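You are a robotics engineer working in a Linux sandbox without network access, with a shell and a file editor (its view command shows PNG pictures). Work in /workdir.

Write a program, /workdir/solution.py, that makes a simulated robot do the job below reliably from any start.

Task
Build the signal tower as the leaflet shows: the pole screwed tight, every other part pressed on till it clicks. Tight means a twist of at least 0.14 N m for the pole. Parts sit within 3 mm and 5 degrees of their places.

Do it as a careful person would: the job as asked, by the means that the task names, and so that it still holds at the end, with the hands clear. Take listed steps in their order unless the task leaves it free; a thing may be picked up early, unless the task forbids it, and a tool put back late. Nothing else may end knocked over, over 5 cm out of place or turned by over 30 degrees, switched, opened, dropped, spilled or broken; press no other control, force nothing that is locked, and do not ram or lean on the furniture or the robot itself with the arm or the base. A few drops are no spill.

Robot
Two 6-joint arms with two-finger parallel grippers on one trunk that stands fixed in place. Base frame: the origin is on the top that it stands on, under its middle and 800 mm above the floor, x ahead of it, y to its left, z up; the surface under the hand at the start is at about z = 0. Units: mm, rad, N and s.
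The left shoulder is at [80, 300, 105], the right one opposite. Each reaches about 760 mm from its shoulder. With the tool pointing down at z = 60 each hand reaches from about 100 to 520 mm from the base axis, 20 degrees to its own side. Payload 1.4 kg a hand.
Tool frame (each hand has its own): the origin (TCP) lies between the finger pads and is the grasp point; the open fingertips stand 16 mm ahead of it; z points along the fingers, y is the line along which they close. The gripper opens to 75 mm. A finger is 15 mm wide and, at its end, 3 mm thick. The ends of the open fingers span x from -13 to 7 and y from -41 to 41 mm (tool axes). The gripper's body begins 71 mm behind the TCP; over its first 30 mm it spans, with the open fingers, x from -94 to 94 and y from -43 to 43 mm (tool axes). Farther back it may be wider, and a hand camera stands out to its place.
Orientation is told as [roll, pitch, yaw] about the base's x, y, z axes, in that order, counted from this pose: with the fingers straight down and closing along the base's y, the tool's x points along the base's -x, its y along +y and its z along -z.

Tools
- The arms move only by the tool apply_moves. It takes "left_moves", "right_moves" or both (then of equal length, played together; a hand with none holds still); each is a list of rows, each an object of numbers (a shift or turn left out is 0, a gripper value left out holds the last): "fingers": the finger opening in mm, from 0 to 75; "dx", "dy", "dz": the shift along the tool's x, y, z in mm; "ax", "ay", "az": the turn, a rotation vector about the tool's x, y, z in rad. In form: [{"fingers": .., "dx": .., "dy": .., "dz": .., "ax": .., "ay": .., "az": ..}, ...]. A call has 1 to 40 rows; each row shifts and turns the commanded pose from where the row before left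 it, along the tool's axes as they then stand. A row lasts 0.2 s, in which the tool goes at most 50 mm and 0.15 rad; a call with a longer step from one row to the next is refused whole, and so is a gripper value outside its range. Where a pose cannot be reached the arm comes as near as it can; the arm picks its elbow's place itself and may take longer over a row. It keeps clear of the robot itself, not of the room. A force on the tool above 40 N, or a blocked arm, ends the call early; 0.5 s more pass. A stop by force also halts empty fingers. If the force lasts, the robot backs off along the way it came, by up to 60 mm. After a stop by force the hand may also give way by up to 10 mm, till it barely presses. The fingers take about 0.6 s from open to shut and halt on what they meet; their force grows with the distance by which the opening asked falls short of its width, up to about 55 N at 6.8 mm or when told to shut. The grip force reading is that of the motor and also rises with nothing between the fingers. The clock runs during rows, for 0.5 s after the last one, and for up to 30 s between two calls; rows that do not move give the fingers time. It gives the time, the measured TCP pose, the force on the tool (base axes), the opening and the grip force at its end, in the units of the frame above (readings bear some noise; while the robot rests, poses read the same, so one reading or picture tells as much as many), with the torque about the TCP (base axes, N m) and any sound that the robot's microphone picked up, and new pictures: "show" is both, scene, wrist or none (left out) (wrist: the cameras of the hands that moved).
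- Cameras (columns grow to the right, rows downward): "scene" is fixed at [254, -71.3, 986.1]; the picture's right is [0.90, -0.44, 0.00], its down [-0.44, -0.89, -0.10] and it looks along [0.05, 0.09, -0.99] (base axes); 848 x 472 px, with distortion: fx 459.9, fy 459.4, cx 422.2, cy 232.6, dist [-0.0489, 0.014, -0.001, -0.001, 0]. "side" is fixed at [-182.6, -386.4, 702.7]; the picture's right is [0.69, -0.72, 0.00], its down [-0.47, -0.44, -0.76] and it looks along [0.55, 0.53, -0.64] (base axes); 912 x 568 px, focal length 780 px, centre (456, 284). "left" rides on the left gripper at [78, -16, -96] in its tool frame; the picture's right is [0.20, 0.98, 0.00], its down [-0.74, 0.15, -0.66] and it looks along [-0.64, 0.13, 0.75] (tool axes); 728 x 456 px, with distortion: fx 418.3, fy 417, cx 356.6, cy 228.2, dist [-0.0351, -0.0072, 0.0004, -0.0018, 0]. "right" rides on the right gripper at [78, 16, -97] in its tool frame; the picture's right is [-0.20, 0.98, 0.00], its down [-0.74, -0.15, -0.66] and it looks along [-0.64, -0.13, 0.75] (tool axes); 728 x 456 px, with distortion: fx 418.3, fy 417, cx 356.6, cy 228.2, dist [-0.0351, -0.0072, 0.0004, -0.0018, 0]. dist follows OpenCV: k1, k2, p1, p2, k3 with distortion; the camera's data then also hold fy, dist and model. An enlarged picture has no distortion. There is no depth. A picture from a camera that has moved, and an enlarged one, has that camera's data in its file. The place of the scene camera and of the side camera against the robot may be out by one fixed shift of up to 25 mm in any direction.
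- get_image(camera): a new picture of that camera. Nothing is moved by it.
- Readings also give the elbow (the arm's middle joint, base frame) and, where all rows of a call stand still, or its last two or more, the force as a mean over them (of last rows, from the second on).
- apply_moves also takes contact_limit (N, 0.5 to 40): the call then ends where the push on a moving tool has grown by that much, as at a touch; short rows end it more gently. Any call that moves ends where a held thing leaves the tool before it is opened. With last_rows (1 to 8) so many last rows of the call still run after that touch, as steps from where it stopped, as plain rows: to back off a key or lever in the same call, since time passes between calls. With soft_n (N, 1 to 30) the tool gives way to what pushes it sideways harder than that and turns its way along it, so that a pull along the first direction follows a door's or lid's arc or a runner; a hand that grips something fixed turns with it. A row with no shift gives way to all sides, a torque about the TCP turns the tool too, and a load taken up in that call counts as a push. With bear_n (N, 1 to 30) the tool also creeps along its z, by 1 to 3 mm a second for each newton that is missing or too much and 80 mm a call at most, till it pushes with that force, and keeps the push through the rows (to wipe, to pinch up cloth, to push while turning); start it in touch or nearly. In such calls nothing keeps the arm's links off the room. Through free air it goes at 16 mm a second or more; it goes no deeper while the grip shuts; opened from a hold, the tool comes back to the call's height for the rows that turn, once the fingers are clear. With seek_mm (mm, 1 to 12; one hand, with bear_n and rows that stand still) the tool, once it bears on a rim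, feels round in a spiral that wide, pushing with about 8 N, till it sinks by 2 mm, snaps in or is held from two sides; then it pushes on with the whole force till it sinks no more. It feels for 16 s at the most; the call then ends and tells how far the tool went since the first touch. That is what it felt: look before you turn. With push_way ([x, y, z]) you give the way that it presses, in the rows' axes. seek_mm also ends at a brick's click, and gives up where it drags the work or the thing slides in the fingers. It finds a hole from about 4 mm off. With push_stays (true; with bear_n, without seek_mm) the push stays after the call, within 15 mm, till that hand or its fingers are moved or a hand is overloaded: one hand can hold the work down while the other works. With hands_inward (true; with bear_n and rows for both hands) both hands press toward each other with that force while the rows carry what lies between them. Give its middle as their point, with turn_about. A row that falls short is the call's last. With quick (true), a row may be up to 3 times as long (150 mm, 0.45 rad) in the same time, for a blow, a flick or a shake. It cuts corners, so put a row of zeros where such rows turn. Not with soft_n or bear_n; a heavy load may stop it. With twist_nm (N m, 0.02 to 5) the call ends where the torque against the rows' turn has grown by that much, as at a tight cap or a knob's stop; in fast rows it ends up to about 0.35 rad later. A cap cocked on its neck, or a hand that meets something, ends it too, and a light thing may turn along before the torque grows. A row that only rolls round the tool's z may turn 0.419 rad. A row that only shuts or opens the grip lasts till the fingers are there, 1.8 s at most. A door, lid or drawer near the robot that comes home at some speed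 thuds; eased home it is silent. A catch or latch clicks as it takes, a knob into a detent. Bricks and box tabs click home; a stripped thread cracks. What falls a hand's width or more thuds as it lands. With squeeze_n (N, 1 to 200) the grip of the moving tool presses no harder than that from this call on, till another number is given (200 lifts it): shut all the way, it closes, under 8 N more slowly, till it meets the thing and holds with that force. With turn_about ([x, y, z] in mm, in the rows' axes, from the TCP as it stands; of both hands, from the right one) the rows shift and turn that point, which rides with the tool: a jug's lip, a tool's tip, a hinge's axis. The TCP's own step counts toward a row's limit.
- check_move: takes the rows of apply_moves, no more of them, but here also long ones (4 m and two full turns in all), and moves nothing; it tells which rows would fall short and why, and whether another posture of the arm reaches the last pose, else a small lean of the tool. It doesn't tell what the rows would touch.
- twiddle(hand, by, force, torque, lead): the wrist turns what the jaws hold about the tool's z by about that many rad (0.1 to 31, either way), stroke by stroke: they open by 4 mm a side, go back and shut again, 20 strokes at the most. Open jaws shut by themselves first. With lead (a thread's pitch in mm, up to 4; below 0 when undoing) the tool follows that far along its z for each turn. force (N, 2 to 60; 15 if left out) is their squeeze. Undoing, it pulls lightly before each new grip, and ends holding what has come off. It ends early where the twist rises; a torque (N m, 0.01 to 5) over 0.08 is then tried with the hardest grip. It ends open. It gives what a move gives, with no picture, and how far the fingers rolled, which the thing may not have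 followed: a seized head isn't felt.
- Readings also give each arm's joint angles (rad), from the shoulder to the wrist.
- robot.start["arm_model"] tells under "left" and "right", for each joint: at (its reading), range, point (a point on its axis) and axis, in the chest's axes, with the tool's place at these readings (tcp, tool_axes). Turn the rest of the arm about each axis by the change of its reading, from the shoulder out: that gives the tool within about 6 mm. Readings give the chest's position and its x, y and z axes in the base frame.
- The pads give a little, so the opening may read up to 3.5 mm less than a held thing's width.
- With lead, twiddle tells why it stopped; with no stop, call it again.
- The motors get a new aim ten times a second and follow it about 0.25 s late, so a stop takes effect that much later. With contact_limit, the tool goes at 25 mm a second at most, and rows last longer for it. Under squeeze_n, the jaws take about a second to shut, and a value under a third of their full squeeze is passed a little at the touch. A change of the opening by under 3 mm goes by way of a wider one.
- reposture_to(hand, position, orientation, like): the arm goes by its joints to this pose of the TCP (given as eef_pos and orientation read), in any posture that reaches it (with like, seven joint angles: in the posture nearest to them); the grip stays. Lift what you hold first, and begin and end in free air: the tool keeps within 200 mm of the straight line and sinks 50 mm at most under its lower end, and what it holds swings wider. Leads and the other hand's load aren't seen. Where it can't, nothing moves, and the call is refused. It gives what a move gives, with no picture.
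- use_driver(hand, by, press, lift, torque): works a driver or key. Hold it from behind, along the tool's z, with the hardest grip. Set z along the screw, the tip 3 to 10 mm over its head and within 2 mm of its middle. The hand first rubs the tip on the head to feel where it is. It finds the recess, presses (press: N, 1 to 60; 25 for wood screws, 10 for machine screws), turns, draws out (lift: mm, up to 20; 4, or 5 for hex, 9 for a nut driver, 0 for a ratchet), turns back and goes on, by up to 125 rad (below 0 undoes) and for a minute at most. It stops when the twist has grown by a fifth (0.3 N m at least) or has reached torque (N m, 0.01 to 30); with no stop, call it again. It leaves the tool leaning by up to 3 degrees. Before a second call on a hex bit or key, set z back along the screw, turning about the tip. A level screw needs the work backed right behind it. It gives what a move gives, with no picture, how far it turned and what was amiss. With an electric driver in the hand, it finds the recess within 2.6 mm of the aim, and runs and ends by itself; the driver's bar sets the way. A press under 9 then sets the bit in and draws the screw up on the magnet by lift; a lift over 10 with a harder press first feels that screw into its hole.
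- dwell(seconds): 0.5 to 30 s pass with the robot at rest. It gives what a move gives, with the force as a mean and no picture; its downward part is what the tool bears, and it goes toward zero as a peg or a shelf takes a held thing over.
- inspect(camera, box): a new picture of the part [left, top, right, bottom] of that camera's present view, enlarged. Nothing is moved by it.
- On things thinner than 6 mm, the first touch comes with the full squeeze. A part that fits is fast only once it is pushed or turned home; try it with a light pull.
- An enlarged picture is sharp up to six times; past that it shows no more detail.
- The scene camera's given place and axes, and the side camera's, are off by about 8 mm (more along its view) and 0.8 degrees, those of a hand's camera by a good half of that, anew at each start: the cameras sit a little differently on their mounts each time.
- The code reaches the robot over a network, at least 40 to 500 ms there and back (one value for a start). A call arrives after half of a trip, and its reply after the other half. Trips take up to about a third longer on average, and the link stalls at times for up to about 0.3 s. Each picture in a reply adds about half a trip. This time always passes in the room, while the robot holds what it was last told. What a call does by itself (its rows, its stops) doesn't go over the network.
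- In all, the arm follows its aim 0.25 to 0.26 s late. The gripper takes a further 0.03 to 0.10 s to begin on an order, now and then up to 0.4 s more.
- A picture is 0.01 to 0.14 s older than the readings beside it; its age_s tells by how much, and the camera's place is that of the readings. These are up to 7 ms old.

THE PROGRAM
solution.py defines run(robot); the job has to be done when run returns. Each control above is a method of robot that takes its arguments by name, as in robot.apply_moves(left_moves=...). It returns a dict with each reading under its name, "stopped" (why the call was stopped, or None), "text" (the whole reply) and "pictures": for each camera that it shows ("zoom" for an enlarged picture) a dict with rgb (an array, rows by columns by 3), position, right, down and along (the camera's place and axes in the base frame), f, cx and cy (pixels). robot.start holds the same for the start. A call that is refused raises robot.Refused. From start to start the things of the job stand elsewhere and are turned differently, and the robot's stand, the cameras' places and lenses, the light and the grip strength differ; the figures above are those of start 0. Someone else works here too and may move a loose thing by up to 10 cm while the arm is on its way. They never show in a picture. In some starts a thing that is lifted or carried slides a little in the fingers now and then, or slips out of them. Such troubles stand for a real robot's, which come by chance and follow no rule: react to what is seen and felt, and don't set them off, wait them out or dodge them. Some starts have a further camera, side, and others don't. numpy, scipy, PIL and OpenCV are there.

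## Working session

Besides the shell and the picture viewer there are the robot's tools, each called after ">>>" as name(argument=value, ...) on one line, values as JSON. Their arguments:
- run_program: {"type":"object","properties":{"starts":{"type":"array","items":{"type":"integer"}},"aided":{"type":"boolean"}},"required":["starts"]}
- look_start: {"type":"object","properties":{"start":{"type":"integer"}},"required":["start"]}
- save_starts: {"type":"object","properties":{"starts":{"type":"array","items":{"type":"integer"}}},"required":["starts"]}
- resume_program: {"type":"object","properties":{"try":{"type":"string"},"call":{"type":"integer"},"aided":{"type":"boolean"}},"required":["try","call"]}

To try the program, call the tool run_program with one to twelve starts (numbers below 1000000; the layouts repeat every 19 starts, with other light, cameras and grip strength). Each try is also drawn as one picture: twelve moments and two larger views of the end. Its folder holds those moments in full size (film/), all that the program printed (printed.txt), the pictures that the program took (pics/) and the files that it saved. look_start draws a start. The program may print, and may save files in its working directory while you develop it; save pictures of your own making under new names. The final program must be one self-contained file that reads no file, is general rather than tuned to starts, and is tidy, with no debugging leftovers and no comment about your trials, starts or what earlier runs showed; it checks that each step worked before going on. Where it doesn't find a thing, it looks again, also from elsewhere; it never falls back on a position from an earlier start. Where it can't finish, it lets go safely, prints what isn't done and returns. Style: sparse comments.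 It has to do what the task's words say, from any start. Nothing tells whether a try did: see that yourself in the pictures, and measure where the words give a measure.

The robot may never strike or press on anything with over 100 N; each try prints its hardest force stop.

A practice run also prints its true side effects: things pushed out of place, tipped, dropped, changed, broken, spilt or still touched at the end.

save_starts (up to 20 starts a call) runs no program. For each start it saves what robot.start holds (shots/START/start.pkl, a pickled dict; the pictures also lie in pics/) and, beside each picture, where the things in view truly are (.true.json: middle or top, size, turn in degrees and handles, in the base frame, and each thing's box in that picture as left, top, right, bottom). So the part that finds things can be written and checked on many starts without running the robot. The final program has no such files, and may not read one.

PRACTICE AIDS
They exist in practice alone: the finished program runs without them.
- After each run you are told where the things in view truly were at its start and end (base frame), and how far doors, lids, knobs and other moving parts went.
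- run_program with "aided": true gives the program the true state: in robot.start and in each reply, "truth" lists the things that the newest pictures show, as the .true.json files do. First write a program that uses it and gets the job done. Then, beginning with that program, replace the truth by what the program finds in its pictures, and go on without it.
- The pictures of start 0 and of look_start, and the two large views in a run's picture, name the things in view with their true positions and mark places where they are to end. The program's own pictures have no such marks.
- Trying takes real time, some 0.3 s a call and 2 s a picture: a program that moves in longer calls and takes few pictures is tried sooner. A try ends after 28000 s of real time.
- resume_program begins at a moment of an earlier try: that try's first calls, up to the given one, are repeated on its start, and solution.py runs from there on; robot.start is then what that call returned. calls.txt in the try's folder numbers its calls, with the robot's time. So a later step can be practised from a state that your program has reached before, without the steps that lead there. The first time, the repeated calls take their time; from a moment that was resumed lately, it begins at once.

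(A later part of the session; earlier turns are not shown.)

```bash
cd /workdir && ls && wc -l src/*.py && cat src/a_geometry.py src/b_shapes.py
```

```text
__pycache__
an1.py
an10.py
an11.py
an12.py
an2.py
an3.py
an4.py
an5.py
an6.py
an7.py
an8.py
an9.py
lib.py
mk.sh
pics
runs
shots
show.py
solution.py
src
start0
t1.py
t2.py
tools.py
v
  104 src/a_geometry.py
  104 src/b_shapes.py
  152 src/c_vision.py
  140 src/d_arm.py
  122 src/e_world.py
   39 src/exp1.py
   21 src/exp2.py
   26 src/exp3.py
   34 src/expbase.py
   30 src/kin0.py
  110 src/vis0.py
   17 src/x4.py
   23 src/x5.py
   20 src/x6.py
    6 src/x7.py
   12 src/x8.py
   57 src/x9.py
   90 src/xbase.py
 1107 total
"""Builds the signal tower: screws the pole onto the foot, then presses the other parts on in the leaflet's order."""
from dataclasses import dataclass

import cv2
import numpy as np
from scipy import ndimage
from scipy.optimize import least_squares
from scipy.spatial.transform import Rotation

UP = np.array([0., 0, 1])
DOWN = np.diag([-1., 1, -1])


def unit(v):
    return v / np.maximum(np.linalg.norm(v, axis=-1, keepdims=True), 1e-9)


def rot(v):
    return Rotation.from_rotvec(v).as_matrix()


def rotvec(R):
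    return Rotation.from_matrix(R).as_rotvec()


def about(axis, angle):
    return rot(np.multiply.outer(angle, np.eye(3)[axis]))


def heading(angle):
    return np.stack([np.cos(angle), np.sin(angle), 0 * angle], -1)


def bearing(v):
    return np.arctan2(v[..., 1], v[..., 0])


def grid(*values):
    """All combinations of the values, as one flat array for each."""
    return [g.ravel() for g in np.meshgrid(*values, indexing="ij")]


def frame_of(axis):
    x = unit(np.cross([0., 1, 0] if abs(axis[1]) < .9 else [1., 0, 0], axis))
    return np.array([x, np.cross(axis, x), axis]).T


def degrees_between(a, b):
    return np.degrees(np.arccos(np.clip(a @ b, -1, 1)))


def upright(axis):
    """The shortest turn that brings axis to the vertical."""
    return rot(unit(np.cross(axis, UP)) * np.radians(degrees_between(axis, UP)))


# ---------------------------------------------------------------- kinematics

class Chain:
    """One arm. Joint angles: swing, shoulder, elbow, wrist pitch, wrist side, roll."""
    LOW = np.array([-2.3, -1.3, .42, -1.536, -1.4, -2.059])
    HIGH = np.array([2.3, 2., 2.95, 1.536, 1.4, 2.059])
    OFFSET, UPPER, FORE, BEND, WRIST = 20., 264., np.hypot(245, 60), np.arctan2(60, 245), 74.
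    TOOL = np.array([44., 0, 166.3])

    def __init__(self, base):
        self.base = base

    def links(self, q):
        """Shoulder, elbow, wrist, the crossing of the last two axes, TCP; and the tool's axes."""
        out = heading(q[..., 0])
        def along(angle):
            return out * np.sin(angle)[..., None] + UP * np.cos(angle)[..., None]
        pitch = q[..., 1] + q[..., 2] + q[..., 3]
        shoulder = self.base + self.OFFSET * out
        elbow = shoulder + self.UPPER * along(q[..., 1])
        wrist = elbow + self.FORE * along(q[..., 1] + q[..., 2] - self.BEND)
        cross = wrist + self.WRIST * along(pitch)
        R = about(2, q[..., 0]) @ about(1, pitch - np.pi) @ about(0, q[..., 4]) @ about(2, q[..., 5]) @ DOWN
        return shoulder, elbow, wrist, cross, cross + R @ self.TOOL, R

    def pose(self, q):
        return self.links(q)[4:]

    def joints(self, p, R):
        """Joint angles of tool poses, NaN where they are out of reach."""
        w = p - R @ self.TOOL - self.base
        swing = bearing(w)
        M = about(2, -swing) @ R @ DOWN
        pitch = np.arctan2(M[..., 0, 2], M[..., 2, 2]) + np.pi
        r = np.hypot(w[..., 0], w[..., 1]) - self.OFFSET - self.WRIST * np.sin(pitch)
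        z = w[..., 2] - self.WRIST * np.cos(pitch)
        c = (r ** 2 + z ** 2 - self.UPPER ** 2 - self.FORE ** 2) / (2 * self.UPPER * self.FORE)
        knee = np.arccos(np.where(abs(c) < 1, c, np.nan))
        lift = np.arctan2(r, z) - np.arctan2(self.FORE * np.sin(knee), self.UPPER + self.FORE * np.cos(knee))
        return np.stack([swing, lift, knee + self.BEND, pitch - lift - knee - self.BEND,
                         -np.arcsin(np.clip(M[..., 1, 2], -1, 1)), np.arctan2(M[..., 1, 0], M[..., 1, 1])], -1)

    def jacobian(self, q, point):
        """Motion of a point that rides with the tool (rows 0 to 2) and its turn (rows 3 to 5) for each joint."""
        shoulder, elbow, wrist, cross, _, R = self.links(q)
        side = heading(q[0] + np.pi / 2)
        axes = np.array([UP, side, side, side, np.cross(side, unit(wrist - cross)), -R[:, 2]])
        return np.c_[np.cross(axes, point - np.array([self.base, shoulder, elbow, wrist, cross, cross])), axes].T


# ---------------------------------------------------------------- shapes

class Shape:
    """A round part: its outline (radius, height) from bottom to top, and the circles that show on it.

    A circle is (radius, height, and the slopes in degrees of the two faces that must look at the camera).
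    """

    def __init__(self, outline, circles, bulk=None):
        self.outline = np.array(outline, float)
        self.circles = np.array(circles, float)
        self.radius, self.height = self.outline.max(0)
        self.bulk = bulk or [(self.radius, self.height)]
        d = unit(np.diff(self.outline, axis=0))
        self.normals = np.c_[d[:, 1], -d[:, 0]]

    def inside(self, X, margin):
        z = X[..., 2]
        r = np.interp(z, self.outline[1:-1, 1], self.outline[1:-1, 0])
        return (z > -margin) & (z < self.height + margin) & (np.hypot(X[..., 0], X[..., 1]) < r + margin)

    def edges(self, eye, step):
        """Points and tangents of the edges seen from eye, all in the shape's own frame."""
        rho, facing = np.hypot(eye[0], eye[1]), np.arctan2(eye[1], eye[0])
        X, T = [], []

        def ring(r, z, keep):
            n = max(12, int(2 * np.pi * r / step))
            a = (np.arange(n) + .5) * 2 * np.pi / n
            a = facing + a[keep(unit(np.c_[rho * np.cos(a) - r, np.full(n, eye[2] - z)]))]
            X.append(r * heading(a) + z * UP)
            T.append(heading(a + np.pi / 2))

        for (r, z), a, b in zip(self.outline[1:-1], self.normals[:-1], self.normals[1:]):
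            if a[0] * b[1] > a[1] * b[0]:
                ring(r, z, lambda v: (v @ a) * (v @ b) < 0)
        for r, z, *slopes in self.circles:
            ring(r, z, lambda v: (v @ heading(np.radians(slopes))[:, :2].T).min(1) > .05)
        for p, q, n in zip(self.outline[:-1], self.outline[1:], self.normals):
            count = int(np.linalg.norm(q - p) / step + .3)
            c = (p[0] - n[1] * (eye[2] - p[1]) / n[0]) / rho if n[0] > .3 else 2
            if count and abs(c) < 1:
                s = p + np.outer((np.arange(count) + .5) / count, q - p)
                for out in heading(facing + np.arccos(c) * np.array([-1, 1])):
                    X.append(s[:, :1] * out + s[:, 1:] * UP)
                    T.append(np.tile(n[0] * UP - n[1] * out, (count, 1)))
        X, T = np.vstack(X), np.vstack(T)
        depths = np.geomspace(1.5, 2 * self.radius + self.height, 14)[:, None]
        seen = ~self.inside(X[:, None] + unit(eye - X)[:, None] * depths, -.25).any(1)
        return X[seen], T[seen]


FOOT = Shape([(0, 0), (60, 0), (60, 14), (59.4, 15.4), (58, 16), (5.8, 22), (5.8, 33), (5, 34), (0, 34)],
             [(5.1, 34, 40, 90), (5.8, 22, 0, 80)], bulk=[(60, 17), (30, 20), (6, 34)])
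POLE = Shape([(0, 0), (12.5, 0), (12.5, 49.5), (12, 50), (9, 50), (9, 60.5), (7.5, 62), (0, 62)],
             [(12.5, 14, 0, 0), (12.3, 49.8, 0, 90), (7.5, 62, 45, 90), (12.5, 0, -90, 0), (6.5, 0, -90, -90)])
TERMINAL = Shape([(0, 0), (25, 0), (25, 31), (24, 32), (21.5, 32), (21.5, 36.5), (20, 38), (0, 38)],
                 [(8, 38, 90, 90), (5.7, 38, 90, 90), (21.5, 36.5, 0, 45), (25, 31, 0, 45)])
LENS = Shape([(0, 0), (24.8, 0), (24.8, 41), (24, 42), (21.5, 42), (21.5, 46.5), (20, 48), (0, 48)],
             [(8, 48, 90, 90), (5.7, 48, 90, 90), (24.8, 0, -90, 0)])
LAMP = Shape([(0, 0), (3.2, 0), (4.5, 1.3), (4.5, 9), (8.5, 9), (8.5, 30), (7.5, 31), (0, 31)],
             [(8.2, 30.7, 0, 90), (8.5, 9, -90, 0)])
COVER = Shape([(0, 0), (25, 0), (25, 15), (24.4, 16.4), (23, 17), (0, 17)], [(24.4, 16.4, 0, 90)])


@dataclass
class Pose:
    """Where a round part is: the middle of its underside, and its axis."""
    p: np.ndarray
    axis: np.ndarray

    def at(self, height):
        return self.p + height * self.axis

    def out_of(self, p, R):
        return Pose(p + R @ self.p, R @ self.axis)

    def within(self, p, R):
        return Pose((self.p - p) @ R, self.axis @ R)

    @property
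    def tilt(self):
        return degrees_between(self.axis, UP)


def solid(shape, pose, margin=1.):
    return lambda X: shape.inside((X - pose.p) @ frame_of(pose.axis), margin)


# Along the tool's z: the x of a finger's slanted edge, and the finger's thickness. Its straight edge is at x = 7.
FINGER_Z = np.array([-71., -55, -42, -35, -20, 0, 16])
FINGER_X = np.array([-96., -94, -66, -55, -39, -17, -6])
FINGER_THICK = np.array([30., 30, 28, 24, 16, 9, 3])
FINGER_EDGE = 7.
PAD_EDGE = np.array([(5.3, 0, 15), (-5.7, 0, 15), (-17.8, 0, 1.5), (-28, 0, -11)])
TIP = np.array([0., 0, 15])


def in_fingers(X, opening, margin):
    x, y, z = X[..., 0], abs(X[..., 1]) - opening / 2, X[..., 2]
    return ((z < FINGER_Z[-1] + margin) & (x < FINGER_EDGE + margin) & (x > np.interp(z, FINGER_Z, FINGER_X) - margin)
            & (y > -margin) & (y < np.interp(z, FINGER_Z, FINGER_THICK) + margin))
```

```bash
cd /workdir && cat src/c_vision.py src/d_arm.py
```

```text
# ---------------------------------------------------------------- vision

def camera_pose(picture):
    u, _, v = np.linalg.svd(np.array([picture["right"], picture["down"], picture["along"]]).T)
    return np.array(picture["position"], float), u @ v


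class View:
    """An undistorted picture, the place of its camera, and the solids known to block its sight."""

    def __init__(self, picture, t, R, blockers=()):
        self.t, self.R, self.blockers = t, R, list(blockers)
        self.rgb = picture["rgb"]
        self.f = np.array([picture["f"], picture.get("fy", picture["f"])])
        self.c = np.array([picture["cx"], picture["cy"]])
        if np.any(picture.get("dist", 0)):
            K = np.array([[self.f[0], 0, self.c[0]], [0, self.f[1], self.c[1]], [0, 0, 1]])
            self.rgb = cv2.undistort(self.rgb, K, np.array(picture["dist"], float))
        self.size = np.array(self.rgb.shape[1::-1])
        self.tone = cv2.GaussianBlur(np.sqrt(self.rgb.astype(np.float32) + 10), (0, 0), .8)
        gx, gy = cv2.Sobel(self.tone, -1, 1, 0) / 8, cv2.Sobel(self.tone, -1, 0, 1) / 8
        self.grain = np.dstack([(gx * gx - gy * gy).sum(2), 2 * (gx * gy).sum(2)])
        self.grain /= (gx * gx + gy * gy).sum(2, keepdims=True) + .01

    def project(self, X):
        c = (X - self.t) @ self.R
        return self.f * c[..., :2] / np.maximum(c[..., 2:], 1) + self.c

    def ray(self, u):
        return np.concatenate([(u - self.c) / self.f, np.ones(u.shape[:-1] + (1,))], -1) @ self.R.T

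    def on_level(self, u, z):
        d = self.ray(u)
        return self.t + d * (z - self.t[2]) / np.minimum(d[..., 2:], -.05)

    def scale(self, X):
        return self.f[0] / max((X - self.t) @ self.R[:, 2], 1)

    def holds(self, u, margin=4):
        return ((u > margin) & (u < self.size - margin)).all(-1)

    def sees(self, X):
        seen = self.holds(self.project(X))
        rays = X[:, None] + unit(self.t - X)[:, None] * np.r_[0:60:2., 60:260:4.][:, None]
        ahead = (rays - self.t) @ self.R[:, 2] > 20
        for blocker in self.blockers:
            seen &= ~(blocker(rays) & ahead).any(1)
        return seen

    def trace(self, X, T):
        """Picture points and picture normals of edge points with tangents."""
        u = self.project(X)
        d = unit(self.project(X + .1 * T) - u)
        return u, np.c_[-d[:, 1], d[:, 0]]

    def outline(self, shape, pose, step):
        F = frame_of(pose.axis)
        X, T = shape.edges((self.t - pose.p) @ F, step)
        return X @ F.T + pose.p, T @ F.T

    def snap(self, u, n, reach):
        """Offset along n from u to the likeliest edge, and that edge's strength."""
        s = np.arange(-np.ceil(reach) - 1, np.ceil(reach) + 1.01, .5)
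        across = u[:, None] + n[:, None] * s[:, None]
        t = np.c_[-n[:, 1], n[:, 0]][:, None]
        line = np.mean([cv2.remap(self.tone, (across + k * t).astype(np.float32), None, cv2.INTER_LINEAR,
                                  borderMode=cv2.BORDER_REPLICATE) for k in (-1.5, 0, 1.5)], 0)
        g = np.linalg.norm(line[:, 2:] - line[:, :-2], axis=2)
        before, g, after, s = g[:, :-2], g[:, 1:-1], g[:, 2:], s[2:-2]
        peak = (g >= after) & (g > before)
        best = np.arange(len(u)), (peak * g / (g + .4) * np.exp(-.8 * (s / reach) ** 2)).argmax(1)
        a, b, c, peak = before[best], g[best], after[best], peak[best]
        return s[best[1]] + peak * .25 * (a - c) / np.minimum(a - 2 * b + c, -1e-6), b * peak

    def pull(self, X, n):
        """How far the picture of each point X moves along n for a shift of X."""
        c = (X - self.t) @ self.R
        return np.c_[n * self.f, -(n * self.f * c[:, :2]).sum(1) / c[:, 2]] / c[:, 2:] @ self.R.T


def robust_step(J, off, strength, reach, prior, prior_off):
    x = np.zeros(J.shape[1])
    for _ in range(5):
        w = strength ** 2 / (strength ** 2 + .02) / (1 + ((off - J @ x) / (.35 * reach)) ** 2) * 60 / len(off) / reach ** 2
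        x = np.linalg.solve((J.T * w) @ J + prior, J.T @ (w * off) + prior @ prior_off)
    return x


def fit(view, shape, pose, reach=2.5, prior=None, spread=(30., 30., 30.), tilt_spread=20.):
    """Pulls the shape's edges onto the picture's. Gives the pose and the share of its edges that were found."""
    prior, half, k = prior or pose, shape.height / 2, view.scale(pose.at(shape.height / 2))
    weight = np.diag(np.r_[spread, np.radians([tilt_spread] * 2)] ** -2.)
    for mm in np.r_[np.geomspace(reach, .5, 7), .4, .4]:
        X, T = view.outline(shape, pose, max(.7, 4 / k))
        seen = view.sees(X)
        if seen.sum() < max(12, .25 * len(X)):
            return pose, 0.
        X, T, F, px = X[seen], T[seen], frame_of(pose.axis), max(mm * k, 1.5)
        u, n = view.trace(X, T)
        off, strength = view.snap(u, n, px)
        a = view.pull(X, n)
        x = robust_step(np.c_[a, np.cross(X - pose.at(half), a) @ F[:, :2]], off, strength, px, weight,
                        np.r_[prior.at(half) - pose.at(half), np.cross(pose.axis, prior.axis) @ F[:, :2]])
        axis = rot(F[:, :2] @ x[3:]) @ pose.axis
        pose = Pose(pose.at(half) + x[:3] - half * axis, axis)
    return pose, float(np.mean((strength > .1) & (abs(off) < max(.8, .3 * k))))


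def slide(view, shape, poses, radius, blur=1.):
    """Slides the outline of each pose over the picture by up to radius mm. Gives (match, pose), best first."""
    middle = poses[0].at(shape.height / 2)
    zoom = min(1., 1.2 / blur / view.scale(middle))
    k = zoom * view.scale(middle)
    m, pad = int(radius * k) + 1, int(k * (np.hypot(shape.radius, shape.height / 2) * 1.6 + 25))
    corner = view.project(middle) - (m + pad) / zoom
    patch = cv2.warpAffine(view.grain, np.c_[np.eye(2), -corner], (int(2 * (m + pad) / zoom),) * 2)
    patch = cv2.GaussianBlur(cv2.resize(patch, (2 * (m + pad),) * 2, interpolation=cv2.INTER_AREA), (0, 0), .7 * blur * k)
    found = []
    for pose in poses:
        u, n = view.trace(*view.outline(shape, pose, max(1.5, shape.radius / 8)))
        u = np.clip(np.round((u - corner + .5) * zoom - .5).astype(int) - m, 0, 2 * pad - 1)
        match = np.zeros((2 * m + 1, 2 * m + 1), np.float32)
        for (x, y), way in zip(u, np.c_[n[:, 0] ** 2 - n[:, 1] ** 2, 2 * n[:, 0] * n[:, 1]].astype(np.float32)):
            match += patch[y:y + 2 * m + 1, x:x + 2 * m + 1] @ way
        _, best, _, at = cv2.minMaxLoc(match)
        shift = view.R[:, :2] @ (np.array(at) - m) / zoom / view.scale(pose.at(shape.height / 2))
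        found.append((best / len(u), Pose(pose.p + shift, pose.axis)))
    return sorted(found, key=lambda f: -f[0])


def refind(view, shape, pose, radius, depths=(0.,), **prior):
    """Finds a part that is within radius mm of pose and turned about alike."""
    sight = unit(pose.p - view.t)
    starts = slide(view, shape, [Pose(pose.p + d * sight, pose.axis) for d in depths], radius)
    return max((fit(view, shape, start, **prior) for _, start in starts[:2]), key=lambda f: f[1])


def find_tips(view, opening):
    """The point between the fingertips, in a view whose camera is given in the tool's frame; and how well it fits."""
    share = np.linspace(.1, .9, 10)[:, None, None]
    X = (PAD_EDGE[:-1] + share * np.diff(PAD_EDGE, axis=0)).reshape(-1, 3) + [0, opening / 2, 0]
    X, T = np.vstack([X, X * [1, -1, 1]]), np.tile(np.diff(PAD_EDGE, axis=0), (2 * len(share), 1))
    found = []
    for shift in (across * view.R[:, 0] + down * view.R[:, 1] for across in (-4, 0, 4) for down in (-4, 0, 4)):
        for px in (10, 7, 5, 3, 2, 1.5, 1.5):
            u, n = view.trace(X + shift, unit(T))
            off, strength = view.snap(u, n, px)
            shift = shift + robust_step(view.pull(X + shift, n), off, strength, px, np.eye(3) / 50, -shift)
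        found.append((TIP + shift, np.mean((strength > .1) & (abs(off) < .8))))
    return max(found, key=lambda f: f[1])


# ---------------------------------------------------------------- arms

class Arm:
    """An arm with its calibration. Poses and joint angles are the true ones, unless they are called read."""
    PLAY = np.array([.006, .012, -.011, .008, .008, .007])
    SHAKE = (1.9, -1.7, 1.45, -1.25, 1.05, -.85, .6, -.3, 0)

    def __init__(self, robot, name):
        self.robot, self.name = robot, name
        start = robot.start
        self.side = 1 if name == "left" else -1
        points = np.array(start["arm_model"][name]["point"]) + start["chest position"]
        self.chain = Chain(np.array([*points[0, :2], points[1, 2]]))
        self.offsets, self.mount_error, self.zoom = np.zeros(6), np.zeros(6), 1.
        self.take(start)
        self.aim, self.grip = self.read.copy(), 75.
        self.plain = start["pictures"][name]
        p, R = self.chain.pose(self.read)
        t, C = camera_pose(self.plain)
        self.mount = (t - p) @ R, R.T @ C

    def take(self, reply):
        R = Rotation.from_euler("xyz", reply[self.name + "_orientation"]).as_matrix() @ DOWN
        self.read = self.chain.joints(np.array(reply[self.name + "_eef_pos"]), R)
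        self.opening = reply[self.name + "_opening"]
        self.reply = reply

    @property
    def q(self):
        return self.read + self.offsets

    def pose(self, q=None):
        return self.chain.pose(self.q if q is None else q)

    def joints(self, p, R):
        return self.chain.joints(p, R)

    def room(self, q):
        """The distance to the nearest joint limit; negative or NaN where q can't be had."""
        both = np.stack([q, q - self.offsets])
        return np.minimum(both - Chain.LOW, Chain.HIGH - both).min((0, -1))

    def camera(self, q, error=None):
        error = self.mount_error if error is None else error
        p, R = self.chain.pose(q)
        C = R @ self.mount[1]
        return p + R @ self.mount[0] + C @ error[:3], C @ rot(error[3:])

    def view(self, picture):
        t, C = camera_pose(picture)
        R = C @ self.mount[1].T
        read = self.chain.joints(t - R @ self.mount[0], R)
        (p, R), opening = self.pose(read + self.offsets), self.opening
        view = View(picture, *self.camera(read + self.offsets), [lambda X: in_fingers((X - p) @ R, opening, 1.5)])
        view.read, view.f = read, view.f * self.zoom
        return view

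    def look(self, at=None, half=None):
        """A picture of the hand's camera; with at, enlarged to about half mm around that point."""
        if at is None:
            return self.view(self.robot.get_image(camera=self.name)["pictures"][self.name])
        t, C = self.camera(self.q)
        c, plain = (at - t) @ C, self.plain
        size = np.array(plain["rgb"].shape[1::-1])
        reach = size * np.clip(half * plain["f"] / c[2] / size[1], .09, .5)
        u = np.clip(plain["f"] * c[:2] / c[2] + [plain["cx"], plain["cy"]], reach, size - reach)
        box = np.r_[u - reach, u + reach].round().tolist()
        return self.view(self.robot.inspect(camera=self.name, box=box)["pictures"]["zoom"])

    def play(self, stations, fingers=None, step=40., **options):
        """Moves through postures, with one row for each that is near. Gives the reason if the robot stopped short."""
        self.grip = self.grip if fingers is None else fingers
        self.heard, path = "", [self.aim + self.offsets]
        for q in stations:
            path += self.between(path[-1], q, step)
        for first in range(1, len(path), 40):
            aims = np.array(path[first - 1:first + 40]) - self.offsets
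            p, R = self.chain.pose(aims)
            steps = np.c_[np.einsum("nij,ni->nj", R[:-1], np.diff(p, axis=0)), rotvec(R[:-1].transpose(0, 2, 1) @ R[1:])]
            rows = [dict(zip(("dx", "dy", "dz", "ax", "ay", "az"), step.tolist())) for step in steps]
            rows[0]["fingers"] = float(self.grip)
            self.take(self.robot.apply_moves(**{self.name + "_moves": rows}, **options))
            self.heard += self.reply["text"]
            self.aim = aims[-1]
            if self.reply["stopped"] or "out of reach" in self.reply["text"]:
                self.aim = self.read.copy()
                return self.reply["stopped"] or "out of reach"
        return None

    def between(self, a, b, step=40., turn=.14):
        """Postures from a (left out) to b, no more than a row apart."""
        p, R = self.chain.pose(np.linspace(a, b, 9))
        longest = max(np.linalg.norm(np.diff(p, axis=0), axis=1).max() / step,
                      np.linalg.norm(rotvec(R[:-1].transpose(0, 2, 1) @ R[1:]), axis=1).max() / turn)
        return list(np.linspace(a, b, int(8 * longest) + 2)[1:])

    def shake(self, q):
        """A dying wobble, after which friction leaves each joint at its aim instead of behind it."""
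        return [q + k * self.PLAY for k in self.SHAKE]

    def go(self, stations, settle=False, **options):
        stop = self.play([*stations, *(self.shake(stations[-1]) if settle else []), stations[-1]], **options)
        if settle and not stop:
            self.aim += .7 * (self.read - self.aim)
        return stop

    def line(self, p, R, count=6):
        """Postures along the straight way from the present aim to a pose."""
        p0, R0 = self.pose(self.aim + self.offsets)
        s = np.arange(1, count + 1)[:, None] / count
        return self.joints(p0 + s * (p - p0), R0 @ rot(s * rotvec(R0.T @ R)))

    def fingers(self, opening, **options):
        return self.play([self.aim + self.offsets] * 3, opening, **options)


def calibrate(arms, sightings, tips, foot):
    """Joint offsets, camera mounts and focal lengths. Gives the foot's place.

    sightings holds (arm, read joints, the foot in the camera's frame), tips each arm's fingertips in its camera's frame.
    """
    def misses(x):
        out = [(x[:2] - foot[:2]) / 30]
        for i, arm in enumerate(arms):
            offsets, error, (stretch,) = np.split(x[2 + 13 * i:15 + 13 * i], [6, 12])
            k, (t, C) = np.array([1, 1, 1 + stretch]), arm.mount
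            out += [offsets / .04, error / [3, 3, 6, .008, .008, .008], [stretch / .02]]
            out += [(t + C @ (error[:3] + rot(error[3:]) @ (tip * k)) - TIP) for tip in tips[arm.name]]
            for _, read, seen in (s for s in sightings if s[0] is arm):
                pose = Pose(seen.p * k, seen.axis).out_of(*arm.camera(read + offsets, error))
                out += [(pose.p - [*x[:2], 0]) / .8, pose.axis[:2] / .005]
        return np.concatenate(out)

    x = least_squares(misses, np.r_[foot[:2], np.zeros(13 * len(arms))], loss="soft_l1", f_scale=2, x_scale="jac").x
    for i, arm in enumerate(arms):
        arm.offsets, arm.mount_error, (stretch,) = np.split(x[2 + 13 * i:15 + 13 * i], [6, 12])
        arm.zoom = 1 + stretch
    return np.array([*x[:2], 0])
```

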